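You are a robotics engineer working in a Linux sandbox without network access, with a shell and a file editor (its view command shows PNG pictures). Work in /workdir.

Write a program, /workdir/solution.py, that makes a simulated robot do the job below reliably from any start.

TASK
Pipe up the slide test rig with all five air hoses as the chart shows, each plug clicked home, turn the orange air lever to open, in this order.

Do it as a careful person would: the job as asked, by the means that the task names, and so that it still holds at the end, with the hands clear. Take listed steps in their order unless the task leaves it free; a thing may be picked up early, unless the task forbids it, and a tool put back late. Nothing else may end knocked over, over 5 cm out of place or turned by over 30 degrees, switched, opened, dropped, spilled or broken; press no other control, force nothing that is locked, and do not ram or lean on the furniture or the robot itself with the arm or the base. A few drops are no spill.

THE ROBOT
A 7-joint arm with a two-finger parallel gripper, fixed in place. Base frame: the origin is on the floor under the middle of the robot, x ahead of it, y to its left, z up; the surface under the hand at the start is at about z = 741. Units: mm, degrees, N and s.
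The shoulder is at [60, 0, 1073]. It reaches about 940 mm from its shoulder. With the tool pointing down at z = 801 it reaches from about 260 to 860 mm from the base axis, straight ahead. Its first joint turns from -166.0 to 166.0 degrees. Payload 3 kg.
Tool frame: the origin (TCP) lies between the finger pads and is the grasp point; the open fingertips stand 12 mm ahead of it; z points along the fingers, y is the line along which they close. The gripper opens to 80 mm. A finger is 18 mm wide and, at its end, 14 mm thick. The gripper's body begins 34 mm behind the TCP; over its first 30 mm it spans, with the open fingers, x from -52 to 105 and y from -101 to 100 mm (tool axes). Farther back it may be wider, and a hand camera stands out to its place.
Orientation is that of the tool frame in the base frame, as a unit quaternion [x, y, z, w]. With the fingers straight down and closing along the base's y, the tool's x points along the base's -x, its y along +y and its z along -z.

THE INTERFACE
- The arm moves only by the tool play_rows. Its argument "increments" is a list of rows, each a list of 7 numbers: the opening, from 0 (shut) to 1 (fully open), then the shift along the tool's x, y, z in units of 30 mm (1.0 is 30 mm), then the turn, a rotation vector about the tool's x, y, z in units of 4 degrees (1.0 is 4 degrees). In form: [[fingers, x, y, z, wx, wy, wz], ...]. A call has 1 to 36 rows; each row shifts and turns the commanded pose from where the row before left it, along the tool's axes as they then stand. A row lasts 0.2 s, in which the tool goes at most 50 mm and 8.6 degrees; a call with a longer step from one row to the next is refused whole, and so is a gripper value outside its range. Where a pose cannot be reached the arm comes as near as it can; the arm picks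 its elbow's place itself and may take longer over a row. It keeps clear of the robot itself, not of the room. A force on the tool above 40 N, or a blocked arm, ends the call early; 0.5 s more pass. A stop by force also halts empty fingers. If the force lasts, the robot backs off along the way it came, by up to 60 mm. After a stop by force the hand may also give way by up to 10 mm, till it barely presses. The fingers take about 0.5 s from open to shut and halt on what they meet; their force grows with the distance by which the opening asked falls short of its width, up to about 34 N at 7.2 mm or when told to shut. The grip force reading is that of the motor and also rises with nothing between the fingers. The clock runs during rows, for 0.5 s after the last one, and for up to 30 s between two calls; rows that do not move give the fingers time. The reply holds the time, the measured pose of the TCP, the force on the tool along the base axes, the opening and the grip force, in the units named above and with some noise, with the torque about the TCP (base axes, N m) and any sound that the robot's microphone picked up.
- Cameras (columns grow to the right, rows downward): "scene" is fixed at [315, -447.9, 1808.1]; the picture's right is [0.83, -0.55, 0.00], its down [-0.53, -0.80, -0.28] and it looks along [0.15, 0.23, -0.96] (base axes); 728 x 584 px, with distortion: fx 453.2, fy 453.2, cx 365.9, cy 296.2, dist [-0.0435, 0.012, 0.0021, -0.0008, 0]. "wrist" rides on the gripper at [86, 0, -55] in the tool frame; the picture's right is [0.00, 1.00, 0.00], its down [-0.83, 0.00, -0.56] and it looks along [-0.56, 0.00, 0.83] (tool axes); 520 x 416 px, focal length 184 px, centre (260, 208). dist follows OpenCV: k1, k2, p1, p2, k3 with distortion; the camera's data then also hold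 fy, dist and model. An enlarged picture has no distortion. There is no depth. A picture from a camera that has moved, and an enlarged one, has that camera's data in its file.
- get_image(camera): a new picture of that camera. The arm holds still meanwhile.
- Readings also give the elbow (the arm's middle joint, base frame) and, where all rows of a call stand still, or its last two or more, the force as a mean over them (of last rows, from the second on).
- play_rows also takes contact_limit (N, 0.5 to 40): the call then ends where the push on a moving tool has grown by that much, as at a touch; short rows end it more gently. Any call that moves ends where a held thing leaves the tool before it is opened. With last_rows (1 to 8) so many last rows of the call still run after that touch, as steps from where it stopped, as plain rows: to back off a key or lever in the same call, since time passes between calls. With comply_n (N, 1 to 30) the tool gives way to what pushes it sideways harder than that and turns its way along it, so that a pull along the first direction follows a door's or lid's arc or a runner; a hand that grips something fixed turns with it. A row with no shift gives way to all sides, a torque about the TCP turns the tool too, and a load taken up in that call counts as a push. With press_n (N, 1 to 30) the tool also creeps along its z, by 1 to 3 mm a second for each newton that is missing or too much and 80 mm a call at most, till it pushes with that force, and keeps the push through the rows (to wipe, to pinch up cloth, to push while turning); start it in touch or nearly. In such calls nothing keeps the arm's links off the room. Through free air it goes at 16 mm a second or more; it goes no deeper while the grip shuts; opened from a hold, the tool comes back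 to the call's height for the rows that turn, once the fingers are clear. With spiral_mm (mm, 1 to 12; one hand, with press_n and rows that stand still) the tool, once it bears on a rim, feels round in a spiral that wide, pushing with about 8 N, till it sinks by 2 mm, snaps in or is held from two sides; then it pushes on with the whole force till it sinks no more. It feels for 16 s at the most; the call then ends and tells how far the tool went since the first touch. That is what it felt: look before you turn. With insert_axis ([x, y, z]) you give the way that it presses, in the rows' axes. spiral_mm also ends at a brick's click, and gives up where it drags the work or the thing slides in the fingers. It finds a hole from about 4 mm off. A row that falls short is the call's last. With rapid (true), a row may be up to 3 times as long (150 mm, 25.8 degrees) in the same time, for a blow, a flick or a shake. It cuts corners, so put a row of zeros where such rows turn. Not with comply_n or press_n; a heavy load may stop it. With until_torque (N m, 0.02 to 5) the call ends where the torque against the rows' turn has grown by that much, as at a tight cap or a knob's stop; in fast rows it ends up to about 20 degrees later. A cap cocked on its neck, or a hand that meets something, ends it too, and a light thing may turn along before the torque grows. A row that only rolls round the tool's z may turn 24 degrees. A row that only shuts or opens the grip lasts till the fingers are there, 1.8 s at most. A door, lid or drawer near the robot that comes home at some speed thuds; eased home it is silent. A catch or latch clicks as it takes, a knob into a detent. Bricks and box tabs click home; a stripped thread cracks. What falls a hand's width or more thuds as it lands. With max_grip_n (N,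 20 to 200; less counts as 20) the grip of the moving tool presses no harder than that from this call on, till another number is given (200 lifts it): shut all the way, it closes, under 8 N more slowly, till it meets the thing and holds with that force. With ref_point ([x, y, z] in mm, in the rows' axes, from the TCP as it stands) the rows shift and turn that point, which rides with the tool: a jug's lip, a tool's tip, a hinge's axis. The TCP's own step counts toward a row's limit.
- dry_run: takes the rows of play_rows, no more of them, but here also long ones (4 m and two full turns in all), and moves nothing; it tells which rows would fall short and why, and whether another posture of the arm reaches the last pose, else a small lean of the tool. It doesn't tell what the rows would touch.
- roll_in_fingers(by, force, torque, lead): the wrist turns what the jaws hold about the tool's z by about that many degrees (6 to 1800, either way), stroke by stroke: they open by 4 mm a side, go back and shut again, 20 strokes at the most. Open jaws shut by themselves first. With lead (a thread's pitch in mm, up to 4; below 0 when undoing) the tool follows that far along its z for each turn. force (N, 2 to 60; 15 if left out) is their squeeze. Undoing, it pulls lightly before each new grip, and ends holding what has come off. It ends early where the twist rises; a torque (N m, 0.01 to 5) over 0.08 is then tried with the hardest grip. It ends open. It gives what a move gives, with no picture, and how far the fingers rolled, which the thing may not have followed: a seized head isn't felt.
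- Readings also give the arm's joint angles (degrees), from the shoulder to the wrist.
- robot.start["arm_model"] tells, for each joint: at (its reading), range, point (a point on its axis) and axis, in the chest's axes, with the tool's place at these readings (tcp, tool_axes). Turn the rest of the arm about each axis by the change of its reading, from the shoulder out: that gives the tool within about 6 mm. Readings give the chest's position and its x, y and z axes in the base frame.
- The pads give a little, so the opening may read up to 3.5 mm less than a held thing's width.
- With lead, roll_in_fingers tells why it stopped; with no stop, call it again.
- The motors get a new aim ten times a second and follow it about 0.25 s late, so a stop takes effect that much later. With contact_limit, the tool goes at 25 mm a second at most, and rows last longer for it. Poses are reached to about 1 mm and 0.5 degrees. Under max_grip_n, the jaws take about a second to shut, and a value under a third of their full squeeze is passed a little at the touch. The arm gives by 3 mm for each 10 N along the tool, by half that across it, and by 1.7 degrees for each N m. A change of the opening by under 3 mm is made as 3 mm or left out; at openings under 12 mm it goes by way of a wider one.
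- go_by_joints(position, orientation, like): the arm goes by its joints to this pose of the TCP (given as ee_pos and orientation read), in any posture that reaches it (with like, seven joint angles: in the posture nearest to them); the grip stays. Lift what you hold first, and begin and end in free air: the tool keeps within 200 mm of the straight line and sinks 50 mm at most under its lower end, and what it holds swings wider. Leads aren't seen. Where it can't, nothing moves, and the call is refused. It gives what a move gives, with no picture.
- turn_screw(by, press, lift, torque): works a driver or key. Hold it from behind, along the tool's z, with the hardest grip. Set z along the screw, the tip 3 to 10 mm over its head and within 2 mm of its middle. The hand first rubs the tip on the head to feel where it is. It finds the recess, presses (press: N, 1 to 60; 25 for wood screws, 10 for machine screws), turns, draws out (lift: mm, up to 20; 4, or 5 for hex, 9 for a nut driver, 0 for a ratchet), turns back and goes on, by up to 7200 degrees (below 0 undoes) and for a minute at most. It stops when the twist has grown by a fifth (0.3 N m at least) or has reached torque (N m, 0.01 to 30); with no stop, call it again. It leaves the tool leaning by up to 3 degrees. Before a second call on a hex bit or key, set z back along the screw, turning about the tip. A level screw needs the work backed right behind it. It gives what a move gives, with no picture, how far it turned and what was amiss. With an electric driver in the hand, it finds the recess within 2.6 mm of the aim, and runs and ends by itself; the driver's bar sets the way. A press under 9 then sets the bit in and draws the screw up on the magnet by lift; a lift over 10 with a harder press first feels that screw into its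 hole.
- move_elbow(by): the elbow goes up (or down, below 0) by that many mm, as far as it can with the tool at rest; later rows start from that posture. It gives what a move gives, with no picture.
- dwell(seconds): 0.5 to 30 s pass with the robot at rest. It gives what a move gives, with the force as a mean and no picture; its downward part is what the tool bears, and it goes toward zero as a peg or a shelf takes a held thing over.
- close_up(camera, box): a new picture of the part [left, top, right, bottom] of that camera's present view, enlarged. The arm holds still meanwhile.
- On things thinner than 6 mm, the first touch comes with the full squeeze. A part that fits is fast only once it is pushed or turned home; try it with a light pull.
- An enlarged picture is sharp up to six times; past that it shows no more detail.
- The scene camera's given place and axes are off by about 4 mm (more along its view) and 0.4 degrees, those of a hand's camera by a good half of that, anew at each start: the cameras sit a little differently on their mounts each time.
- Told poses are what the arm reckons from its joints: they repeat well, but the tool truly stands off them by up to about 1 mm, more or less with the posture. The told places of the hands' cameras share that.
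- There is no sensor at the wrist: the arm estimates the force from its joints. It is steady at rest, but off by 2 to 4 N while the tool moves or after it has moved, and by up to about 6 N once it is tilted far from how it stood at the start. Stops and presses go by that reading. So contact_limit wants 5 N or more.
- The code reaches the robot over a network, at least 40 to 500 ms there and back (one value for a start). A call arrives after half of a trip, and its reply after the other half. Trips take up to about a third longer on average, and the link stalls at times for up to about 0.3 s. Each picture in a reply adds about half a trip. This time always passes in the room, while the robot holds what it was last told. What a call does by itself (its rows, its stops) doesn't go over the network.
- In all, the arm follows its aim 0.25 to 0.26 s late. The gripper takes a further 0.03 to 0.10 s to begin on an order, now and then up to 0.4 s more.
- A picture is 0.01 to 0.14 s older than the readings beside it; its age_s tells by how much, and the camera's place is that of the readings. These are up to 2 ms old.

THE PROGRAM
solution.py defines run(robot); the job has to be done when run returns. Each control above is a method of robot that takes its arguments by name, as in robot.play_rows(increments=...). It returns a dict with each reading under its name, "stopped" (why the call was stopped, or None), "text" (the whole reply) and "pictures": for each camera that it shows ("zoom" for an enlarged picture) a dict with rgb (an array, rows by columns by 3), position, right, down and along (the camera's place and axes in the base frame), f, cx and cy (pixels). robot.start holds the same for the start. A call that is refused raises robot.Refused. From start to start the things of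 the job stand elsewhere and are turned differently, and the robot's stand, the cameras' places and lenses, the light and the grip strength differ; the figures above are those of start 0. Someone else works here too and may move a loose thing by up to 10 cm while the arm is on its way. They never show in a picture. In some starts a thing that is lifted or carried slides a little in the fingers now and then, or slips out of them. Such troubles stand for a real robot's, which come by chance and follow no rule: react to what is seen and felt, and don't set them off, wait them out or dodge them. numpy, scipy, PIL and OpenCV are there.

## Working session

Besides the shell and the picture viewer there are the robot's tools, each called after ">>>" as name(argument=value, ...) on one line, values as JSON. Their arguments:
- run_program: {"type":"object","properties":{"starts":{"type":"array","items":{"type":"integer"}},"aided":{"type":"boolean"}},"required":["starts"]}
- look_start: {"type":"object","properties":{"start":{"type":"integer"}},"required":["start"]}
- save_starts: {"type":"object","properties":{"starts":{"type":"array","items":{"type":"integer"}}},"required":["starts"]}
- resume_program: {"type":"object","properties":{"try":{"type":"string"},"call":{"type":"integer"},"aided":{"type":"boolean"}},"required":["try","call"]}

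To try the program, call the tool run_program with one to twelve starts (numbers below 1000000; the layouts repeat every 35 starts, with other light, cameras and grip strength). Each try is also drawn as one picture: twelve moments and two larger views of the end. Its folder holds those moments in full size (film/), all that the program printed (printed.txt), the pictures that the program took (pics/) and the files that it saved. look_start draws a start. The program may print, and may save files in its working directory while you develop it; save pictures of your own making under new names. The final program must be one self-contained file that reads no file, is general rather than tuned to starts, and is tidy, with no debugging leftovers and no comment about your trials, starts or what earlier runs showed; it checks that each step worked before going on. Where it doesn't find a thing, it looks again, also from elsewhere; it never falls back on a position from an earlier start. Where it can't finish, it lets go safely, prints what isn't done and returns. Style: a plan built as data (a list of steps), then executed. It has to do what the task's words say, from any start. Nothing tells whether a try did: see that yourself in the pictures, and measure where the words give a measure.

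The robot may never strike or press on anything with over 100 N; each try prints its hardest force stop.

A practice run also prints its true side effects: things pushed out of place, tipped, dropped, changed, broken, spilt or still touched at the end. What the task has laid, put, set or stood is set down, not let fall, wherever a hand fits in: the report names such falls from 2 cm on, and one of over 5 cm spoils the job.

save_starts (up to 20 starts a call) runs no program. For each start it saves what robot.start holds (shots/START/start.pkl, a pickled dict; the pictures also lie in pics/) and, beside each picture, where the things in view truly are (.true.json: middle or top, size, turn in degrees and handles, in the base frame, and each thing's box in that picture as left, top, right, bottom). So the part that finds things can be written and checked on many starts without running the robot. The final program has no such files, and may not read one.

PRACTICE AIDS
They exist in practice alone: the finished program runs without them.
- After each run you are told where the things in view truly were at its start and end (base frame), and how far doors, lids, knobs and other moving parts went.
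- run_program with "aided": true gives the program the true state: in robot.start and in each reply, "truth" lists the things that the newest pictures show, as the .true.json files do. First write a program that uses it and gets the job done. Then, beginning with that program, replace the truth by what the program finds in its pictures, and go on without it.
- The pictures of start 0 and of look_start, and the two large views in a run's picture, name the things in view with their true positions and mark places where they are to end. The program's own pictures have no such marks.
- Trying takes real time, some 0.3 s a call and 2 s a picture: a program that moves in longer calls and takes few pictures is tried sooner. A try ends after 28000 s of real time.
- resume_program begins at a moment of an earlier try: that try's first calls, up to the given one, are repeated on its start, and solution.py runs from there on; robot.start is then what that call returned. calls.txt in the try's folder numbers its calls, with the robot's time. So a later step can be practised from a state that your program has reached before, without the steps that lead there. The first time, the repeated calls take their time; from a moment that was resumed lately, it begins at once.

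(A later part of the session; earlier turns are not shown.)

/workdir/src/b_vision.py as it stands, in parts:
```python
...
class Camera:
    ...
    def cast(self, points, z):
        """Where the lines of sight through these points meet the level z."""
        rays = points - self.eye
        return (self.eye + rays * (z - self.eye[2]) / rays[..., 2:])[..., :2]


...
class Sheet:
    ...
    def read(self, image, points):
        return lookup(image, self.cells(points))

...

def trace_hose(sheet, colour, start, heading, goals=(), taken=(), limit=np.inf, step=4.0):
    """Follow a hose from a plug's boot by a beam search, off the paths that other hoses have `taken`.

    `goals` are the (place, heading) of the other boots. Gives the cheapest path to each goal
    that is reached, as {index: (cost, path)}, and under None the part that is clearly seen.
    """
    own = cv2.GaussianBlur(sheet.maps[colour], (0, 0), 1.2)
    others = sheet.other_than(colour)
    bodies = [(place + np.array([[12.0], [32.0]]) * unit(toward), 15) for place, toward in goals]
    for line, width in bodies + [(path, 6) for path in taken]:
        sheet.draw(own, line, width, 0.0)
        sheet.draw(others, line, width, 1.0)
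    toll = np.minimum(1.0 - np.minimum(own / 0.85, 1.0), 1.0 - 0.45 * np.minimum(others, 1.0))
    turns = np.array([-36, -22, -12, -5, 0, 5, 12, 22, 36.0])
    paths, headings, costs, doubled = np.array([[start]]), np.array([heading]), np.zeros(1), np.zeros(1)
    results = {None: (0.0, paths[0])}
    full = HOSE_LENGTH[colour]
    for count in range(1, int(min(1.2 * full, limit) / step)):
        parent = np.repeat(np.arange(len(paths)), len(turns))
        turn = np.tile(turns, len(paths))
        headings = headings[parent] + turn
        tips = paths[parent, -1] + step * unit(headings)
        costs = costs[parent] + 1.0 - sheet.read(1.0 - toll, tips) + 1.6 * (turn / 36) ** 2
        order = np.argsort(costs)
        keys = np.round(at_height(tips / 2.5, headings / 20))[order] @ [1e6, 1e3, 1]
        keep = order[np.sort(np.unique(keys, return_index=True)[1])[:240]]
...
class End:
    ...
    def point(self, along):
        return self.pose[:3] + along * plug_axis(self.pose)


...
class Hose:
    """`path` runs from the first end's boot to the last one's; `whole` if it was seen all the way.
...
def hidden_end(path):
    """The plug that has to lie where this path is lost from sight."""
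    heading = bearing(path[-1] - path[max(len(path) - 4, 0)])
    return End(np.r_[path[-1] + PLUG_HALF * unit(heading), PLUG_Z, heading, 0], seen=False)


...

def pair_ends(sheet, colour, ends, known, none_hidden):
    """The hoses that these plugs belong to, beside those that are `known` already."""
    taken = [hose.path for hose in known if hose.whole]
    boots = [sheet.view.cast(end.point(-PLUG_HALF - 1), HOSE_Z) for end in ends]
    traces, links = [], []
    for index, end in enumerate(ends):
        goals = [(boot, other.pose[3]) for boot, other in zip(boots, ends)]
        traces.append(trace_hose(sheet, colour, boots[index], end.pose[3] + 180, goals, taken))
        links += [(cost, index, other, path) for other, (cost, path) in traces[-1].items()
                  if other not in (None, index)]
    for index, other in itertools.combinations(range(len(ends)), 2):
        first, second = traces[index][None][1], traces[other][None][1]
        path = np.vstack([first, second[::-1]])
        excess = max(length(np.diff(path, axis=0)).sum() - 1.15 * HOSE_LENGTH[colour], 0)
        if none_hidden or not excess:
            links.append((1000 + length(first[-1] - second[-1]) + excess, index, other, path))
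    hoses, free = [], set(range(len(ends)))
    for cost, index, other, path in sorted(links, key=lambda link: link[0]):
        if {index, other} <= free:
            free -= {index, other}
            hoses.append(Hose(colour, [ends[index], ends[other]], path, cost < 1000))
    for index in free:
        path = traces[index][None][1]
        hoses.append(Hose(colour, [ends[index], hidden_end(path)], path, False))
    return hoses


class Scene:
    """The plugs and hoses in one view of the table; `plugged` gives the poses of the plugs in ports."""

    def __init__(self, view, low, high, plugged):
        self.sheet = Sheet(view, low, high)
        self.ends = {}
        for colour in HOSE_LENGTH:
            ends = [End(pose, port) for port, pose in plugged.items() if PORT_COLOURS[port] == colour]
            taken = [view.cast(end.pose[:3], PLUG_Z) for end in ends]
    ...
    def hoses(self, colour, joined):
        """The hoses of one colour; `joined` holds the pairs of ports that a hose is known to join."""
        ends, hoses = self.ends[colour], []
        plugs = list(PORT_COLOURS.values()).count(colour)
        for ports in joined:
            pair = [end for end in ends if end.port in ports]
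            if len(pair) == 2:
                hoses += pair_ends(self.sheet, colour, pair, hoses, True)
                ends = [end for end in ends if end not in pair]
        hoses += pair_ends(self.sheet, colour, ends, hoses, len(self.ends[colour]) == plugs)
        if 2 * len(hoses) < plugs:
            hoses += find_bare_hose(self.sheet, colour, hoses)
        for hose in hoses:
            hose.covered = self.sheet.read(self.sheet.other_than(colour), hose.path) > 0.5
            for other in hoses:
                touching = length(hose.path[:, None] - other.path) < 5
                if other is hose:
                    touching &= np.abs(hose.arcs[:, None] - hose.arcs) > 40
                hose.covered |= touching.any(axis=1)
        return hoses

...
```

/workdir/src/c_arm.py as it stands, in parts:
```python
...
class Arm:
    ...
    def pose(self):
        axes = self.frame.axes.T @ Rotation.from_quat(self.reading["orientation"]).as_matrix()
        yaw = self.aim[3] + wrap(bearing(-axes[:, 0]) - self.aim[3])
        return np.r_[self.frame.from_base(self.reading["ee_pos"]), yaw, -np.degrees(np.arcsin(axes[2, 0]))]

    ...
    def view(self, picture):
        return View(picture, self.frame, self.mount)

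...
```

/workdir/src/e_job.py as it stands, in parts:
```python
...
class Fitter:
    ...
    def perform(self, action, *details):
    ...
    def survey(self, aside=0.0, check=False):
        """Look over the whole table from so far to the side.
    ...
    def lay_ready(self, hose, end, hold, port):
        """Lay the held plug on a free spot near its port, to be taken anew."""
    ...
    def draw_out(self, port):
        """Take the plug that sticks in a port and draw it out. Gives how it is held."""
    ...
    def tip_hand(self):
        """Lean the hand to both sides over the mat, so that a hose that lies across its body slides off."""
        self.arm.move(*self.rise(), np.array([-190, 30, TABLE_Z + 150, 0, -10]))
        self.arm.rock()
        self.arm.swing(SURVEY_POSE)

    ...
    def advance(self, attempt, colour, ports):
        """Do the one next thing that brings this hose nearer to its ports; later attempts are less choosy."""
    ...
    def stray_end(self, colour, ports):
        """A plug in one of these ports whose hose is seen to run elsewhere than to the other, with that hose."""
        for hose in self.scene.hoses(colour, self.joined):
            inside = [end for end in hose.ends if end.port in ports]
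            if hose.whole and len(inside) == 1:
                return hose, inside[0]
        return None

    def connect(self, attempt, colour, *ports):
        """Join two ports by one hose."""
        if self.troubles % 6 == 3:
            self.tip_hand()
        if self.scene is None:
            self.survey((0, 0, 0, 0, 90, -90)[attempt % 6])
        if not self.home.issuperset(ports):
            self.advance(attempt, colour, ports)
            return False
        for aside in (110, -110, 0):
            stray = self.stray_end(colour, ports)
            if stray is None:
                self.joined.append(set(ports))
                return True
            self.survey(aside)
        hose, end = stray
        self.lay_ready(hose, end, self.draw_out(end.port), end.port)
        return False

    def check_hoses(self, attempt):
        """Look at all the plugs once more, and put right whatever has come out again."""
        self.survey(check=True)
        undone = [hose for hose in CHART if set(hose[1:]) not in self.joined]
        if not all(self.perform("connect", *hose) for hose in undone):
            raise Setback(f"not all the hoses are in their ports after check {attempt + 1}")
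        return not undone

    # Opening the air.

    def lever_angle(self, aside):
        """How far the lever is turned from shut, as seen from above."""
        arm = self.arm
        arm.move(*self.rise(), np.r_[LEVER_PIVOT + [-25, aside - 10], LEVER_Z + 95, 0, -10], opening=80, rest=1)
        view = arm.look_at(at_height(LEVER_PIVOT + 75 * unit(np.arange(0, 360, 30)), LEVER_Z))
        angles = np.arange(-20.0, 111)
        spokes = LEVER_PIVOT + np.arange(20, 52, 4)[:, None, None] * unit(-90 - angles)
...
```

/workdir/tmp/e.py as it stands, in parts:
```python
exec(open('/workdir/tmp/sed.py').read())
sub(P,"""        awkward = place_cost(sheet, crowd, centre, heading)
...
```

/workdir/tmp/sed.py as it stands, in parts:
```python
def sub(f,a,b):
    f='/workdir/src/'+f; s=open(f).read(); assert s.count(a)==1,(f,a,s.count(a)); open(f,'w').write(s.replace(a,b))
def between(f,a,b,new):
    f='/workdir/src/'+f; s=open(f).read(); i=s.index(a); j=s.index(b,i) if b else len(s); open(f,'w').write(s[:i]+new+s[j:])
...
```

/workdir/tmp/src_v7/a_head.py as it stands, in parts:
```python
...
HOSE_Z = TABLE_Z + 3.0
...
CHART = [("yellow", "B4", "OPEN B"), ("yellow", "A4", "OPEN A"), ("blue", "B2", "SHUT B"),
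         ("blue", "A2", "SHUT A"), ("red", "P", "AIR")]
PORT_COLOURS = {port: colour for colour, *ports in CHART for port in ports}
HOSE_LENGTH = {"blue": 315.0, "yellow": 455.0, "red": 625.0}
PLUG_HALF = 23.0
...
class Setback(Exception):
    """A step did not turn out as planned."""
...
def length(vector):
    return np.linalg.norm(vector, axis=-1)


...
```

```bash
cd /workdir && cat > tmp/e1.py <<'EOF'
exec(open('tmp/sed.py').read())
between(V, 'def pair_ends(', 'class Scene:', '''def splice(first, second, full):
    """Join two traces from opposite ends where they best make a hose of this length. Gives the misfit and the path."""
    gaps = length(first[:, None] - second)
    spans = TRACE_STEP * np.add.outer(np.arange(len(first)), np.arange(len(second))) + gaps
    misfits = gaps + 0.3 * np.abs(spans - full)
    here, there = np.unravel_index(misfits.argmin(), misfits.shape)
    return misfits[here, there], np.vstack([first[:here + 1], second[there::-1]])


def pair_ends(sheet, colour, ends, known, count):
    """The hoses, `count` at the most, that these plugs belong to, beside those that are `known` already."""
    taken = [hose.path for hose in known if hose.whole]
    boots = [sheet.view.cast(end.point(-PLUG_HALF - 1), HOSE_Z) for end in ends]
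    goals = [(boot, end.pose[3]) for boot, end in zip(boots, ends)]
    traces = [trace_hose(sheet, colour, boot, heading + 180, goals, taken) for boot, heading in goals]
    links = [(False, cost, index, other, path) for index, trace in enumerate(traces)
             for other, (cost, path) in trace.items() if other not in (None, index)]
    for index, other in itertools.combinations(range(len(ends)), 2):
        misfit, path = splice(traces[index][None][1], traces[other][None][1], HOSE_LENGTH[colour])
        links.append((True, misfit, index, other, path))
    hoses, free = [], set(range(len(ends)))
    for spliced, cost, index, other, path in sorted(links, key=lambda link: link[:2]):
        if {index, other} <= free and (not spliced or cost < 60 or len(hoses) + len(free) > count):
            free -= {index, other}
            hoses.append(Hose(colour, [ends[index], ends[other]], path, not spliced))
    for index in free:
        path = traces[index][None][1]
        hoses.append(Hose(colour, [ends[index], hidden_end(path)], path, False))
    return hoses


''')
sub(V, '''        plugs = list(PORT_COLOURS.values()).count(colour)
''', '''        count = sum(hose[0] == colour for hose in CHART)
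''')
sub(V, "hoses += pair_ends(self.sheet, colour, pair, hoses, True)", "hoses += pair_ends(self.sheet, colour, pair, hoses, 1)")
sub(V, '''        hoses += pair_ends(self.sheet, colour, ends, hoses, len(self.ends[colour]) == plugs)
        if 2 * len(hoses) < plugs:
''', '''        hoses += pair_ends(self.sheet, colour, ends, hoses, count - len(hoses))
        if len(hoses) < count:
''')
sub(V, "limit=np.inf, step=4.0):", "limit=np.inf):")
sub(V, "    full = HOSE_LENGTH[colour]\n    for count", "    full, step = HOSE_LENGTH[colour], TRACE_STEP\n    for count")
between(J, '    def connect(self', '    # Opening the air.', '''    def join(self, attempt, colour, ports):
        """Make one move toward joining two ports, or see that one and the same hose joins them."""
        if not self.home.issuperset(ports):
            self.advance(attempt, colour, ports)
            return False
        for aside in (110, -110, 0):
            stray = self.stray_end(colour, ports)
            if stray is None:
                self.joined.append(set(ports))
                return True
            self.survey(aside)
        hose, end = stray
        self.lay_ready(hose, end, self.draw_out(end.port), end.port)
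        return False

    def connect(self, attempt, *hose):
        """Put in one hose of the chart, and then put back any earlier one that has come out meanwhile."""
        if self.troubles % 6 == 3:
            self.tip_hand()
        if self.scene is None:
            self.survey((0, 0, 0, 0, 90, -90)[attempt % 6])
        return all(set(ports) in self.joined or self.join(attempt, colour, ports)
                   for colour, *ports in CHART[CHART.index(hose)::-1])

    def check_hoses(self, attempt):
        """Look at all the plugs once more, and put right whatever has come out again."""
        self.survey(check=True)
        if len(self.joined) == len(CHART):
            return True
        if not self.perform("connect", *CHART[-1]):
            raise Setback(f"not all the hoses are in their ports after check {attempt + 1}")
        return False

''')
EOF
python3 tmp/e1.py; sed -n 1,215p src/b_vision.py
```

```text
# ------------------------------------------------------------------ vision

def ramp(values, low, high):
    return np.clip((values - low) / (high - low), 0.0, 1.0)


def lookup(image, pixels):
    """Interpolated values of an image at (column, row) places; 0 outside."""
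    return ndimage.map_coordinates(image, [pixels[..., 1], pixels[..., 0]], order=1)


class Camera:
    """Where a picture was taken from; `mount` corrects the camera's told place."""

    def __init__(self, picture, frame, mount=np.zeros(6)):
        told = np.array([picture[key] for key in ("right", "down", "along")], float)
        self.eye = frame.from_base(np.array(picture["position"]) + mount[:3] @ told)
        self.axes = Rotation.from_rotvec(mount[3:], degrees=True).as_matrix() @ told @ frame.axes
        self.focal = picture["f"]
        self.centre = np.array([picture["cx"], picture["cy"]]) - 0.5
        self.distortion = picture.get("dist")

    def project(self, points):
        local = (points - self.eye) @ self.axes.T
        flat = local[..., :2] / np.maximum(local[..., 2:], 1.0)
        if self.distortion is not None:
            radius = np.minimum((flat ** 2).sum(axis=-1, keepdims=True), 1.5)
            flat = flat * (1 + self.distortion[0] * radius + self.distortion[1] * radius ** 2)
        return flat * self.focal + self.centre

    def cast(self, points, z):
        """Where the lines of sight through these points meet the level z."""
        rays = points - self.eye
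        return (self.eye + rays * (z - self.eye[2]) / rays[..., 2:])[..., :2]


class View(Camera):
    """A picture, with maps of how much each pixel looks like each material."""

    def __init__(self, picture, frame, mount=np.zeros(6)):
        super().__init__(picture, frame, mount)
        self.picture = picture
        red, green, blue = cv2.split(cv2.GaussianBlur(picture["rgb"].astype(np.float32), (0, 0), 0.7))
        top = np.maximum(np.maximum(red, green), blue) + 10.0
        low = np.minimum(np.minimum(red, green), blue) + 10.0
        self.light = np.log(top)
        self.maps = {"blue": ramp((blue - np.maximum(red, green)) / top, 0.10, 0.38),
                     "red": ramp((red - np.maximum(green, blue)) / top, 0.25, 0.55),
                     "yellow": ramp((np.minimum(red, green) - blue) / top, 0.30, 0.58),
                     "orange": ramp(np.minimum((red - green) / top, (red - blue) / top - 0.25), 0.15, 0.3),
                     "green": ramp((green - np.maximum(red, blue)) / top, 0.06, 0.16),
                     "grey": ramp(low / top, 0.50, 0.68),
                     "seen": np.ones_like(top)}
        self.maps["black"] = ramp(self.light - np.median(self.light), -0.25, -0.65)

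    def sample(self, name, points):
        return lookup(self.maps[name], self.project(points))


def thick_strands(view, grid, pose, width):
    """Which points of a grid of 1 mm about the fingers lie within a hose.

    The rig has coloured parts too, so only what is seen against a finger or the table counts.
    """
    points = pose[:3] + grid @ tool_axes(*pose[3:]).T
    outward, back = np.abs(grid[..., 1]) - width / 2, -grid[..., 2]
    on_finger = (outward > np.where(back > 12, back - 4, 0)) & (outward < np.maximum(back + 7, 11))
    plain = on_finger | (view.cast(points, TABLE_Z)[..., 0] < 0)
    tint = sum(view.sample(colour, points) for colour in HOSE_LENGTH)
    return ndimage.binary_erosion(tint > 0.45, np.ones((3, 3))) & plain


def longest_span(mask):
    """The length of the longest patch in a mask, across small gaps."""
    labels = ndimage.label(ndimage.binary_dilation(mask), np.ones((3, 3)))[0] * mask
    return max(length(np.ptp(np.argwhere(labels == label), axis=0)) for label in np.unique(labels[mask]))


def find_mat(view):
    """The rig's frame, roughly, from the green mat in a view given in the base frame."""
    cell = 6.0
    grid = mesh(np.arange(-400, 1250, cell), np.arange(-1050, 1050, cell))
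    green = view.sample("green", at_height(grid, TABLE_Z))
    best = (0.0, None)
    for yaw in np.arange(-90.0, 90.0, 3.0):
        local = mesh(*[np.arange(-80, 81) * cell] * 2) @ Frame(yaw=yaw).axes[:2, :2]
        beyond = (np.abs(local) - MAT_HALF).max(axis=-1)
        kernel = (beyond < 0) - 2.0 * ((beyond > 10) & (beyond < 40))
        fit = cv2.filter2D(green, -1, kernel.astype(np.float32), borderType=cv2.BORDER_CONSTANT)
        if fit.max() > best[0]:
            best = (fit.max(), [*grid[np.unravel_index(fit.argmax(), fit.shape)], yaw])
    if best[0] * cell ** 2 < 0.35 * 4 * MAT_HALF.prod():
        return None
    steps = np.linspace(-0.97, 0.97, 24)
    rim = np.vstack([lattice([-1, 1], steps), lattice(steps[::2], [-1, 1])])
    outward = np.trunc(rim)

    def contrast(rows):
        total = 0.0
        for offset in (-8.0, -2.0, 2.0, 8.0):
            a, u = (rim * MAT_HALF + offset * outward).T
            points = (rows[:, None, :2] + a[:, None] * unit(rows[:, None, 2])
                      + u[:, None] * unit(rows[:, None, 2] + 90))
            total = total - np.sign(offset) * view.sample("green", at_height(points, TABLE_Z)).mean(axis=1)
        return total

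    (x, y, yaw), _ = maximise(contrast, best[1], [8, 8, 1.5])
    if unit(yaw) @ [x, y] < 0:
        yaw += 180.0
    return Frame(x, y, wrap(yaw)).moved(*-MAT_CENTRE, 0.0)


def bore_contrast(view, places):
    """How much darker a bore at each place would be than its rim, all the way round."""
    circle = np.insert(unit(np.arange(0, 360, 22.5)), 0, 0.0, axis=1)
    rim, edge, core = (lookup(view.light, view.project(places[..., None, :] + radius * circle))
                       for radius in (3.65, 2.75, 1.2))
    step = rim - (2 * edge + core) / 3
    return step.mean(axis=-1) - 0.5 * step.std(axis=-1)


def find_port_row(view):
    """The shift along a and u that brings the valve block's five ports to where they are seen."""
    shifts = lattice(np.arange(-30, 30, 1.0), np.arange(-22, 22, 0.7), [0])
    row = lattice([0], [PORTS[port] for port in VALVE_PORTS], [PORT_Z])
    contrast = np.clip(bore_contrast(view, shifts[:, None] + row), -0.2, 0.6).mean(axis=1)
    return shifts[contrast.argmax(), :2] if contrast.max() > 0.2 else None


def find_bore(view, port, within):
    """The place on the rig's face where the bore of a port is seen, or None."""
    steps = np.arange(-within, within + 0.1, 0.5)
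    places = lattice([0], PORTS[port] + steps, PORT_Z + steps)
    start = places[bore_contrast(view, places).argmax()]
    place, contrast = maximise(lambda rows: bore_contrast(view, rows), start, [0, 0.3, 0.3], 4, 80)
    return place if contrast > 0.15 else None


def adjust(frame, mount, sightings):
    """The rig's frame and the camera's mount that best fit (picture, port, pixel) sightings."""
    def misfit(values):
        trial = frame.moved(*values[:4])
        errors = [(Camera(picture, trial, values[4:]).project(port_place(port)) - pixel)
                  * 1000.0 / picture["f"] for picture, port, pixel in sightings]
        return np.concatenate([*errors, [trial.origin[2] / 1.5], values[4:7] / 2.5, values[7:] / 0.3])

    fit = optimize.least_squares(misfit, np.r_[0, 0, 0, 0, mount], loss="soft_l1", x_scale="jac")
    return frame.moved(*fit.x[:4]), fit.x[4:], np.median(np.abs(fit.fun))


def plug_points(view, poses, points):
    """Places on plugs from rows of (distance toward the tip, radius, angle from the side in view)."""
    centre, axis = poses[:, None, :3], plug_axis(poses)[:, None]
    side = np.cross(axis, view.eye - centre)
    side /= length(side)[..., None]
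    near, across = (points[:, 1:2] * unit(points[:, 2])).T
    return centre + points[:, :1] * axis + near[:, None] * np.cross(side, axis) + across[:, None] * side


PLUG_PARTS = {"body": lattice([-12, -7, -2, 3], [6.5], [-55, -20, 20, 55]),
              "flank": lattice([-12, -7, -2, 3], [8.5], [-90, 90]),
              "sleeve": lattice([8, 11.5], [6.5], [-45, -15, 15, 45]),
              "boot": lattice([-21, -19], [3.3], [-30, 0, 30]),
              "hose": lattice([-28, -26], [2.2], [0])}


def plug_likeness(view, colour, poses):
    """How well plugs at these poses match the picture, from 0 to 1."""
    def share(name, part):
        return view.sample(name, plug_points(view, poses, PLUG_PARTS[part])).mean(axis=1)

    body = share(colour, "body")
    sleeve = (share("grey", "sleeve") + 1 - share(colour, "sleeve") - share("green", "sleeve")) / 2
    boot = (share("black", "boot") + 1 - share(colour, "boot")) / 2
    outline = (share(colour, "hose") + 1 - share(colour, "flank")) / 2
    return (body ** 2 * np.prod(0.2 + 0.8 * np.clip([sleeve, boot, outline], 0, 1), axis=0)) ** 0.4


def plug_outline(view, pose, held):
    """Points just inside and just outside the visible outline of a plug's coloured body."""
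    to_eye = view.eye - pose[:3]
    along = to_eye @ plug_axis(pose)
    aside = np.sqrt(to_eye @ to_eye - along ** 2)
    gap = max(0.3, 2.0 * length(to_eye) / view.focal)
    lengthwise = np.array([gap * length(to_eye) / aside, 0, 0])
    radial = np.array([0, gap, 0])
    arc = np.linspace(-55, 55, 9)
    grazing = np.degrees(np.arccos(6.5 / aside))
    parts = [(lattice([5.5], [6.35], arc), lengthwise),
             (lattice([-13.8] if held else np.linspace(-13, 4, 6), [6.35], [-grazing, grazing]), radial)]
    if along < -1.2 * aside:
        flanks = np.arange(90, 141, 7.0)
        parts += [(lattice([-14], [6.33], np.r_[flanks, -flanks]), radial),
                  (lattice([-15], [4.2], np.linspace(-90, 90, 9)), -radial)]
    else:
        parts += [(lattice([-15], [5.0 if along < -15 else 6.0], arc), -lengthwise)]
    return (np.vstack([points - step for points, step in parts]),
            np.vstack([points + step for points, step in parts]))


def fit_plug(view, colour, pose, spread, held=False):
    """The pose near the given one whose outline fits best, and how sharp that fit is (0 to 1)."""
    inner, outer = plug_outline(view, pose, held)
    start, spread = np.array(pose, float), np.array(spread, float)
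    scale = view.focal / length(view.eye - pose[:3])
    for blur, share in ((0.5 * spread[:3].max() * scale, 1.0), (1.2, 0.4)):
        image = cv2.GaussianBlur(view.maps[colour], (0, 0), blur)

        def contrast(poses):
            inside, outside = (lookup(image, view.project(plug_points(view, poses, points)))
                               for points in (inner, outer))
            stray = (((poses - start) / np.maximum(spread, 1e-3)) ** 2).sum(axis=1)
            return (inside - outside).mean(axis=1) - 0.002 * stray / blur

        pose, sharpness = maximise(contrast, pose, spread * share, 10)
```

```bash
cd /workdir && wc -l src/*.py && cat tmp/mk.sh && cat src/a_head.py
```

```text
  125 src/a_head.py
  494 src/b_vision.py
  183 src/c_arm.py
  280 src/d_plan.py
  525 src/e_job.py
  112 src/z_dev.py
 1719 total
#!/bin/bash
cd /workdir
if [ "$1" = clean ]; then cat src/[a-y]_*.py > solution.py; else cat src/[a-z]_*.py > solution.py; fi
python3 -c "import ast;ast.parse(open('solution.py').read())" && wc -l solution.py
"""Pipe up the slide test rig as its chart shows, then open the air lever.

The work is done in the rig's frame: the origin is under port P on the face of
the rig, the first axis (a) runs into the rig, the second (u) to the left along
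it, and the third is the height. Lengths are in mm and angles in degrees.
A tool pose is (a, u, z, yaw, tilt); a plug's pose is (a, u, z, heading, pitch).
"""
import itertools
from dataclasses import dataclass

import cv2
import numpy as np
from scipy import ndimage, optimize
from scipy.spatial.transform import Rotation

# The rig, the hoses and the bench.
TABLE_Z = 741.0
HOSE_Z = TABLE_Z + 3.0
PLUG_Z = TABLE_Z + 6.5
PORT_Z = TABLE_Z + 41.0
RIG_TOP = TABLE_Z + 108.0
PORTS = {"AIR": 350.0, "OPEN A": 250.0, "SHUT A": 170.0, "A2": 70.0, "A4": 35.0,
         "P": 0.0, "B4": -35.0, "B2": -70.0, "SHUT B": -170.0, "OPEN B": -250.0}
VALVE_PORTS = ("A2", "A4", "P", "B4", "B2")
CHART = [("yellow", "B4", "OPEN B"), ("yellow", "A4", "OPEN A"), ("blue", "B2", "SHUT B"),
         ("blue", "A2", "SHUT A"), ("red", "P", "AIR")]
PORT_COLOURS = {port: colour for colour, *ports in CHART for port in ports}
HOSE_LENGTH = {"blue": 315.0, "yellow": 455.0, "red": 625.0}
PLUG_HALF = 23.0
SEATED_A = -13.0
MAT_CENTRE = np.array([-175.0, 39.0])
MAT_HALF = np.array([128.0, 418.0])
LEVER_PIVOT = np.array([26.0, 350.0])
LEVER_ARM = 46.0
LEVER_Z = TABLE_Z + 104.0

# The hand, in the tool's frame.
CAMERA_PLACE = np.array([86.0, 0.0, -55.0])
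CAMERA_AXES = np.array([[0.0, 1.0, 0.0], [-0.83, 0.0, -0.56], [-0.56, 0.0, 0.83]])
FINGER_WIDTH = 18.0
FINGER_THICKNESS = 14.0


class Setback(Exception):
    """A step did not turn out as planned."""


# ---------------------------------------------------------------- geometry

def unit(heading):
    angle = np.radians(heading)
    return np.stack([np.cos(angle), np.sin(angle)], axis=-1)


def bearing(vector):
    return np.degrees(np.arctan2(vector[..., 1], vector[..., 0]))


def wrap(angle):
    return (angle + 180.0) % 360.0 - 180.0


def length(vector):
    return np.linalg.norm(vector, axis=-1)


def at_height(points, z):
    points = np.asarray(points, float)
    return np.concatenate([points, np.broadcast_to(z, points.shape[:-1])[..., None]], axis=-1)


def mesh(*axes):
    return np.stack(np.meshgrid(*axes, indexing="ij"), axis=-1)


def lattice(*axes):
    return mesh(*axes).reshape(-1, len(axes)).astype(float)


def port_place(port):
    return np.array([0.0, PORTS[port], PORT_Z])


def tool_axes(yaw, tilt):
    """Fingers down, leaning forward by `tilt`, with the camera behind them."""
    return Rotation.from_euler("ZY", [yaw, -tilt], degrees=True).as_matrix() * [-1, 1, -1]


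def plug_axis(pose):
    pitch = np.radians(pose[..., 4])
    return at_height(unit(pose[..., 3]) * np.cos(pitch)[..., None], np.sin(pitch))


def maximise(score, guess, spread, rounds=8, count=240):
    """Cross-entropy search; `score` rates an array of parameter rows."""
    random = np.random.default_rng(0)
    mean, spread = np.array(guess, float), np.array(spread, float)
    cover = np.diag(spread ** 2)
    for _ in range(rounds):
        rows = random.multivariate_normal(mean, cover, count, method="eigh")
        best = rows[np.argsort(score(rows))[-count // 8:]]
        cover = 0.75 * (best - mean).T @ (best - mean) / len(best) + 0.25 * cover
        mean = best.mean(axis=0)
    return mean, float(score(mean[None])[0])


class Frame:
    """A level frame, placed and turned in the robot's base frame."""

    def __init__(self, x=0.0, y=0.0, yaw=0.0, z=0.0):
        self.origin = np.array([x, y, z], float)
        self.yaw = yaw
        self.axes = Rotation.from_euler("z", yaw, degrees=True).as_matrix()

    def to_base(self, points):
        return self.origin + np.asarray(points) @ self.axes.T

    def from_base(self, points):
        return (np.asarray(points) - self.origin) @ self.axes

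    def moved(self, a, u, yaw, z=0.0):
        x, y, height = self.to_base([a, u, z])
        return Frame(x, y, self.yaw + yaw, height)
```

```bash
cd /workdir && sed -n 1,420p src/b_vision.py
```

```text
# ------------------------------------------------------------------ vision

def ramp(values, low, high):
    return np.clip((values - low) / (high - low), 0.0, 1.0)


def lookup(image, pixels):
    """Interpolated values of an image at (column, row) places; 0 outside."""
    return ndimage.map_coordinates(image, [pixels[..., 1], pixels[..., 0]], order=1)


class Camera:
    """Where a picture was taken from; `mount` corrects the camera's told place."""

    def __init__(self, picture, frame, mount=np.zeros(6)):
        told = np.array([picture[key] for key in ("right", "down", "along")], float)
        self.eye = frame.from_base(np.array(picture["position"]) + mount[:3] @ told)
        self.axes = Rotation.from_rotvec(mount[3:], degrees=True).as_matrix() @ told @ frame.axes
        self.focal = picture["f"]
        self.centre = np.array([picture["cx"], picture["cy"]]) - 0.5
        self.distortion = picture.get("dist")

    def project(self, points):
        local = (points - self.eye) @ self.axes.T
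        flat = local[..., :2] / np.maximum(local[..., 2:], 1.0)
        if self.distortion is not None:
            radius = np.minimum((flat ** 2).sum(axis=-1, keepdims=True), 1.5)
            flat = flat * (1 + self.distortion[0] * radius + self.distortion[1] * radius ** 2)
        return flat * self.focal + self.centre

    def cast(self, points, z):
        """Where the lines of sight through these points meet the level z."""
        rays = points - self.eye
        return (self.eye + rays * (z - self.eye[2]) / rays[..., 2:])[..., :2]


class View(Camera):
    """A picture, with maps of how much each pixel looks like each material."""

    def __init__(self, picture, frame, mount=np.zeros(6)):
        super().__init__(picture, frame, mount)
        self.picture = picture
        red, green, blue = cv2.split(cv2.GaussianBlur(picture["rgb"].astype(np.float32), (0, 0), 0.7))
        top = np.maximum(np.maximum(red, green), blue) + 10.0
        low = np.minimum(np.minimum(red, green), blue) + 10.0
        self.light = np.log(top)
        self.maps = {"blue": ramp((blue - np.maximum(red, green)) / top, 0.10, 0.38),
                     "red": ramp((red - np.maximum(green, blue)) / top, 0.25, 0.55),
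                     "yellow": ramp((np.minimum(red, green) - blue) / top, 0.30, 0.58),
                     "orange": ramp(np.minimum((red - green) / top, (red - blue) / top - 0.25), 0.15, 0.3),
                     "green": ramp((green - np.maximum(red, blue)) / top, 0.06, 0.16),
                     "grey": ramp(low / top, 0.50, 0.68),
                     "seen": np.ones_like(top)}
        self.maps["black"] = ramp(self.light - np.median(self.light), -0.25, -0.65)

    def sample(self, name, points):
        return lookup(self.maps[name], self.project(points))


def thick_strands(view, grid, pose, width):
    """Which points of a grid of 1 mm about the fingers lie within a hose.

    The rig has coloured parts too, so only what is seen against a finger or the table counts.
    """
    points = pose[:3] + grid @ tool_axes(*pose[3:]).T
    outward, back = np.abs(grid[..., 1]) - width / 2, -grid[..., 2]
    on_finger = (outward > np.where(back > 12, back - 4, 0)) & (outward < np.maximum(back + 7, 11))
    plain = on_finger | (view.cast(points, TABLE_Z)[..., 0] < 0)
    tint = sum(view.sample(colour, points) for colour in HOSE_LENGTH)
    return ndimage.binary_erosion(tint > 0.45, np.ones((3, 3))) & plain


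def longest_span(mask):
    """The length of the longest patch in a mask, across small gaps."""
    labels = ndimage.label(ndimage.binary_dilation(mask), np.ones((3, 3)))[0] * mask
    return max(length(np.ptp(np.argwhere(labels == label), axis=0)) for label in np.unique(labels[mask]))


def find_mat(view):
    """The rig's frame, roughly, from the green mat in a view given in the base frame."""
    cell = 6.0
    grid = mesh(np.arange(-400, 1250, cell), np.arange(-1050, 1050, cell))
    green = view.sample("green", at_height(grid, TABLE_Z))
    best = (0.0, None)
    for yaw in np.arange(-90.0, 90.0, 3.0):
        local = mesh(*[np.arange(-80, 81) * cell] * 2) @ Frame(yaw=yaw).axes[:2, :2]
        beyond = (np.abs(local) - MAT_HALF).max(axis=-1)
        kernel = (beyond < 0) - 2.0 * ((beyond > 10) & (beyond < 40))
        fit = cv2.filter2D(green, -1, kernel.astype(np.float32), borderType=cv2.BORDER_CONSTANT)
        if fit.max() > best[0]:
            best = (fit.max(), [*grid[np.unravel_index(fit.argmax(), fit.shape)], yaw])
    if best[0] * cell ** 2 < 0.35 * 4 * MAT_HALF.prod():
        return None
    steps = np.linspace(-0.97, 0.97, 24)
    rim = np.vstack([lattice([-1, 1], steps), lattice(steps[::2], [-1, 1])])
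    outward = np.trunc(rim)

    def contrast(rows):
        total = 0.0
        for offset in (-8.0, -2.0, 2.0, 8.0):
            a, u = (rim * MAT_HALF + offset * outward).T
            points = (rows[:, None, :2] + a[:, None] * unit(rows[:, None, 2])
                      + u[:, None] * unit(rows[:, None, 2] + 90))
            total = total - np.sign(offset) * view.sample("green", at_height(points, TABLE_Z)).mean(axis=1)
        return total

    (x, y, yaw), _ = maximise(contrast, best[1], [8, 8, 1.5])
    if unit(yaw) @ [x, y] < 0:
        yaw += 180.0
    return Frame(x, y, wrap(yaw)).moved(*-MAT_CENTRE, 0.0)


def bore_contrast(view, places):
    """How much darker a bore at each place would be than its rim, all the way round."""
    circle = np.insert(unit(np.arange(0, 360, 22.5)), 0, 0.0, axis=1)
    rim, edge, core = (lookup(view.light, view.project(places[..., None, :] + radius * circle))
                       for radius in (3.65, 2.75, 1.2))
    step = rim - (2 * edge + core) / 3
    return step.mean(axis=-1) - 0.5 * step.std(axis=-1)


def find_port_row(view):
    """The shift along a and u that brings the valve block's five ports to where they are seen."""
    shifts = lattice(np.arange(-30, 30, 1.0), np.arange(-22, 22, 0.7), [0])
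    row = lattice([0], [PORTS[port] for port in VALVE_PORTS], [PORT_Z])
    contrast = np.clip(bore_contrast(view, shifts[:, None] + row), -0.2, 0.6).mean(axis=1)
    return shifts[contrast.argmax(), :2] if contrast.max() > 0.2 else None


def find_bore(view, port, within):
    """The place on the rig's face where the bore of a port is seen, or None."""
    steps = np.arange(-within, within + 0.1, 0.5)
    places = lattice([0], PORTS[port] + steps, PORT_Z + steps)
    start = places[bore_contrast(view, places).argmax()]
    place, contrast = maximise(lambda rows: bore_contrast(view, rows), start, [0, 0.3, 0.3], 4, 80)
    return place if contrast > 0.15 else None


def adjust(frame, mount, sightings):
    """The rig's frame and the camera's mount that best fit (picture, port, pixel) sightings."""
    def misfit(values):
        trial = frame.moved(*values[:4])
        errors = [(Camera(picture, trial, values[4:]).project(port_place(port)) - pixel)
                  * 1000.0 / picture["f"] for picture, port, pixel in sightings]
        return np.concatenate([*errors, [trial.origin[2] / 1.5], values[4:7] / 2.5, values[7:] / 0.3])

    fit = optimize.least_squares(misfit, np.r_[0, 0, 0, 0, mount], loss="soft_l1", x_scale="jac")
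    return frame.moved(*fit.x[:4]), fit.x[4:], np.median(np.abs(fit.fun))


def plug_points(view, poses, points):
    """Places on plugs from rows of (distance toward the tip, radius, angle from the side in view)."""
    centre, axis = poses[:, None, :3], plug_axis(poses)[:, None]
    side = np.cross(axis, view.eye - centre)
    side /= length(side)[..., None]
    near, across = (points[:, 1:2] * unit(points[:, 2])).T
    return centre + points[:, :1] * axis + near[:, None] * np.cross(side, axis) + across[:, None] * side


PLUG_PARTS = {"body": lattice([-12, -7, -2, 3], [6.5], [-55, -20, 20, 55]),
              "flank": lattice([-12, -7, -2, 3], [8.5], [-90, 90]),
              "sleeve": lattice([8, 11.5], [6.5], [-45, -15, 15, 45]),
              "boot": lattice([-21, -19], [3.3], [-30, 0, 30]),
              "hose": lattice([-28, -26], [2.2], [0])}


def plug_likeness(view, colour, poses):
    """How well plugs at these poses match the picture, from 0 to 1."""
    def share(name, part):
        return view.sample(name, plug_points(view, poses, PLUG_PARTS[part])).mean(axis=1)

    body = share(colour, "body")
    sleeve = (share("grey", "sleeve") + 1 - share(colour, "sleeve") - share("green", "sleeve")) / 2
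    boot = (share("black", "boot") + 1 - share(colour, "boot")) / 2
    outline = (share(colour, "hose") + 1 - share(colour, "flank")) / 2
    return (body ** 2 * np.prod(0.2 + 0.8 * np.clip([sleeve, boot, outline], 0, 1), axis=0)) ** 0.4


def plug_outline(view, pose, held):
    """Points just inside and just outside the visible outline of a plug's coloured body."""
    to_eye = view.eye - pose[:3]
    along = to_eye @ plug_axis(pose)
    aside = np.sqrt(to_eye @ to_eye - along ** 2)
    gap = max(0.3, 2.0 * length(to_eye) / view.focal)
    lengthwise = np.array([gap * length(to_eye) / aside, 0, 0])
    radial = np.array([0, gap, 0])
    arc = np.linspace(-55, 55, 9)
    grazing = np.degrees(np.arccos(6.5 / aside))
    parts = [(lattice([5.5], [6.35], arc), lengthwise),
             (lattice([-13.8] if held else np.linspace(-13, 4, 6), [6.35], [-grazing, grazing]), radial)]
    if along < -1.2 * aside:
        flanks = np.arange(90, 141, 7.0)
        parts += [(lattice([-14], [6.33], np.r_[flanks, -flanks]), radial),
                  (lattice([-15], [4.2], np.linspace(-90, 90, 9)), -radial)]
    else:
        parts += [(lattice([-15], [5.0 if along < -15 else 6.0], arc), -lengthwise)]
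    return (np.vstack([points - step for points, step in parts]),
            np.vstack([points + step for points, step in parts]))


def fit_plug(view, colour, pose, spread, held=False):
    """The pose near the given one whose outline fits best, and how sharp that fit is (0 to 1)."""
    inner, outer = plug_outline(view, pose, held)
    start, spread = np.array(pose, float), np.array(spread, float)
    scale = view.focal / length(view.eye - pose[:3])
    for blur, share in ((0.5 * spread[:3].max() * scale, 1.0), (1.2, 0.4)):
        image = cv2.GaussianBlur(view.maps[colour], (0, 0), blur)

        def contrast(poses):
            inside, outside = (lookup(image, view.project(plug_points(view, poses, points)))
                               for points in (inner, outer))
            stray = (((poses - start) / np.maximum(spread, 1e-3)) ** 2).sum(axis=1)
            return (inside - outside).mean(axis=1) - 0.002 * stray / blur

        pose, sharpness = maximise(contrast, pose, spread * share, 10)
    return pose, sharpness


class Sheet:
    """A view laid flat on the table, one cell to the millimetre."""

    def __init__(self, view, low, high):
        self.view, self.low = view, np.array(low, float)
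        points = at_height(mesh(np.arange(low[0], high[0]), np.arange(low[1], high[1])), HOSE_Z)
        pixels = view.project(points).astype(np.float32)
        self.maps = {name: cv2.remap(view.maps[name], pixels, None, cv2.INTER_LINEAR)
                     for name in (*HOSE_LENGTH, "seen")}

    def other_than(self, colour):
        return sum(self.maps[name] for name in HOSE_LENGTH if name != colour)

    def cells(self, points):
        return (points - self.low)[..., ::-1]

    def read(self, image, points):
        return lookup(image, self.cells(points))

    def draw(self, image, points, width, value):
        line = np.round(self.cells(points) * 8).astype(np.int32)
        cv2.polylines(image, [line], False, value, int(width), shift=3)


def find_plugs(sheet, colour):
    """The poses of the plugs of one colour that lie on the table."""
    view, tint, plugs = sheet.view, sheet.maps[colour].copy(), []
    for _ in range(16):
        bulk = cv2.GaussianBlur(tint, (0, 0), 4.5)
        if bulk.max() < 0.55:
            break
        peak = np.unravel_index(bulk.argmax(), bulk.shape) + sheet.low
        trials = lattice(peak[0] + np.arange(-6, 7, 3), peak[1] + np.arange(-6, 7, 3),
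                         [PLUG_Z], np.arange(-180, 180, 15), [0])
        trials[:, :2] += 5.0 * unit(trials[:, 3])
        pose, likeness = maximise(lambda poses: plug_likeness(view, colour, poses),
                                  trials[plug_likeness(view, colour, trials).argmax()], [1.5, 1.5, 0, 8, 0], 4, 120)
        if likeness > 0.7 and pose[0] < -8 and all(length(pose[:2] - other[:2]) > 10 for other in plugs):
            plugs.append(fit_plug(view, colour, pose, [1, 1, 0, 3, 0])[0])
            sheet.draw(tint, pose[:2] + np.array([[-11.0], [1.0]]) * unit(pose[3]), 13, 0.0)
        else:
            sheet.draw(tint, np.array([peak, peak]), 12, 0.0)
    return plugs


def trace_hose(sheet, colour, start, heading, goals=(), taken=(), limit=np.inf):
    """Follow a hose from a plug's boot by a beam search, off the paths that other hoses have `taken`.

    `goals` are the (place, heading) of the other boots. Gives the cheapest path to each goal
    that is reached, as {index: (cost, path)}, and under None the part that is clearly seen.
    """
    own = cv2.GaussianBlur(sheet.maps[colour], (0, 0), 1.2)
    others = sheet.other_than(colour)
    bodies = [(place + np.array([[12.0], [32.0]]) * unit(toward), 15) for place, toward in goals]
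    for line, width in bodies + [(path, 6) for path in taken]:
        sheet.draw(own, line, width, 0.0)
        sheet.draw(others, line, width, 1.0)
    toll = np.minimum(1.0 - np.minimum(own / 0.85, 1.0), 1.0 - 0.45 * np.minimum(others, 1.0))
    turns = np.array([-36, -22, -12, -5, 0, 5, 12, 22, 36.0])
    paths, headings, costs, doubled = np.array([[start]]), np.array([heading]), np.zeros(1), np.zeros(1)
    results = {None: (0.0, paths[0])}
    full, step = HOSE_LENGTH[colour], TRACE_STEP
    for count in range(1, int(min(1.2 * full, limit) / step)):
        parent = np.repeat(np.arange(len(paths)), len(turns))
        turn = np.tile(turns, len(paths))
        headings = headings[parent] + turn
        tips = paths[parent, -1] + step * unit(headings)
        costs = costs[parent] + 1.0 - sheet.read(1.0 - toll, tips) + 1.6 * (turn / 36) ** 2
        order = np.argsort(costs)
        keys = np.round(at_height(tips / 2.5, headings / 20))[order] @ [1e6, 1e3, 1]
        keep = order[np.sort(np.unique(keys, return_index=True)[1])[:240]]
        paths = np.concatenate([paths[parent[keep]], tips[keep, None]], axis=1)
        on_itself = length(paths[:, :-5] - paths[:, -1:]).min(axis=1, initial=np.inf) < 3.5
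        doubled = (doubled[parent[keep]] + 1) * on_itself
        headings, costs = headings[keep], costs[keep] + 0.9 * (doubled > 4)
        if count * step < full and costs[0] - 0.5 * count < results[None][0]:
            results[None] = (costs[0] - 0.5 * count, paths[0])
        for index, (place, toward) in enumerate(goals):
            arrived = (length(paths[:, -1] - place) < 5) & (np.abs(wrap(headings - toward)) < 60)
            if arrived.any() and count * step > 0.5 * full:
                cost = costs[arrived.argmax()] + max(0.1 * (count * step - full), 0.18 * (full - count * step))
                if cost < results.get(index, (0.45 * full / step,))[0]:
                    results[index] = (cost, paths[arrived.argmax()])
    return results


@dataclass(eq=False)
class End:
    """One plug of a hose, and the port that it sits in, if any."""
    pose: np.ndarray
    port: str = None
    seen: bool = True

    def point(self, along):
        return self.pose[:3] + along * plug_axis(self.pose)


@dataclass(eq=False)
class Hose:
    """`path` runs from the first end's boot to the last one's; `whole` if it was seen all the way.

    `covered` marks the nodes of the path that another strand lies across.
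    """
    colour: str
    ends: list
    path: np.ndarray
    whole: bool
    covered: np.ndarray = None

    @property
    def arcs(self):
        return np.r_[0, np.cumsum(length(np.diff(self.path, axis=0)))]

    def node(self, end):
        return 0 if end is self.ends[0] else len(self.path) - 1

    def slack(self, end):
        """The length of hose from this end to each node."""
        return np.abs(self.arcs - self.arcs[self.node(end)])

    def least_slack(self, end):
        """The same, allowing that the trace may have changed strands where the hose meets itself."""
        slack = self.slack(end)
        nearest = np.where(length(self.path[:, None] - self.path) < 14, slack, np.inf).min(axis=1)
        return (nearest + np.abs(slack[:, None] - slack)).min(axis=1)

    def leaving(self, end):
        return self.path if end is self.ends[0] else self.path[::-1]


def locate(hose, node, survey, views):
    """Where a node of a hose is in space: near the survey's line of sight, where the near views see it too."""
    stretch = at_height(hose.path[node - 2:node + 3], HOSE_Z)
    trials = lattice(np.arange(-5, 5.1, 0.8), np.arange(-5, 5.1, 0.8), np.arange(-2, 70, 1.5))
    heights = HOSE_Z + trials[:, 2:]
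    points = at_height(survey.cast(stretch, heights[..., None]) + trials[:, None, :2], heights)
    match = 1.0
    for view in views:
        blur = 1.5 * view.focal / length(view.eye - stretch[2])
        match = match * lookup(cv2.GaussianBlur(view.maps[hose.colour], (0, 0), blur), view.project(points))
    match = match.mean(axis=1)
    best = (match - 0.012 * length(trials[:, :2]) - 0.002 * trials[:, 2]).argmax()
    if match[best] < 0.3:
        raise Setback(f"the {hose.colour} hose is no longer where it was")
    return points[best, 2]


def stretch_about(sheet, colour, place, heading, reach):
    """The path of a hose on both sides of a place on it, and that place's number in the path."""
    back, onward = (trace_hose(sheet, colour, place, heading + turn, limit=reach)[None][1] for turn in (180, 0))
    return np.vstack([back[::-1], onward[1:]]), len(back) - 1


def hidden_end(path):
    """The plug that has to lie where this path is lost from sight."""
    heading = bearing(path[-1] - path[max(len(path) - 4, 0)])
    return End(np.r_[path[-1] + PLUG_HALF * unit(heading), PLUG_Z, heading, 0], seen=False)


def find_bare_hose(sheet, colour, known):
    """A hose that is none of the `known` ones and whose plugs are both hidden, in a list; or an empty list."""
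    rest = sheet.maps[colour].copy()
    for hose in known:
        sheet.draw(rest, hose.path, 16, 0.0)
    labels, count = ndimage.label(rest > 0.6)
    areas = np.bincount(labels.ravel(), minlength=2)[1:]
    if not count or areas.max() < 300:
        return []
    places = np.argwhere(labels == areas.argmax() + 1) + sheet.low
    place = places[length(places - places.mean(axis=0)).argmin()]
    headings = np.arange(0, 180, 10)
    along = sheet.read(rest, place + np.arange(-10, 11, 2)[:, None, None] * unit(headings)).sum(axis=0)
    path, _ = stretch_about(sheet, colour, place, headings[along.argmax()], HOSE_LENGTH[colour])
    return [Hose(colour, [hidden_end(path[::-1]), hidden_end(path)], path, False)]


def seated_pose(port):
    return np.array([SEATED_A, PORTS[port], PORT_Z, 0.0, 0.0])


def find_in_port(view, port):
    """The pose of a plug of the port's colour that sticks in it, or None."""
    colour = PORT_COLOURS[port]
    trials = seated_pose(port) + lattice(np.arange(-10, 3, 2), [-1.5, 0, 1.5], [0], [0], [0])
    likeness = view.sample(colour, plug_points(view, trials, PLUG_PARTS["body"])).mean(axis=1)
    likeness += plug_likeness(view, colour, trials)
    if likeness.max() < 1.3:
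        return None
    pose, sharpness = fit_plug(view, colour, trials[likeness.argmax()], [1.5, 1, 0, 1, 0])
    return pose if sharpness > 0.25 else None


def is_seen_home(view, port):
    pose = find_in_port(view, port)
    return pose is not None and pose[0] > SEATED_A - 2.2


def splice(first, second, full):
    """Join two traces from opposite ends where they best make a hose of this length. Gives the misfit and the path."""
    gaps = length(first[:, None] - second)
    spans = TRACE_STEP * np.add.outer(np.arange(len(first)), np.arange(len(second))) + gaps
    misfits = gaps + 0.3 * np.abs(spans - full)
```

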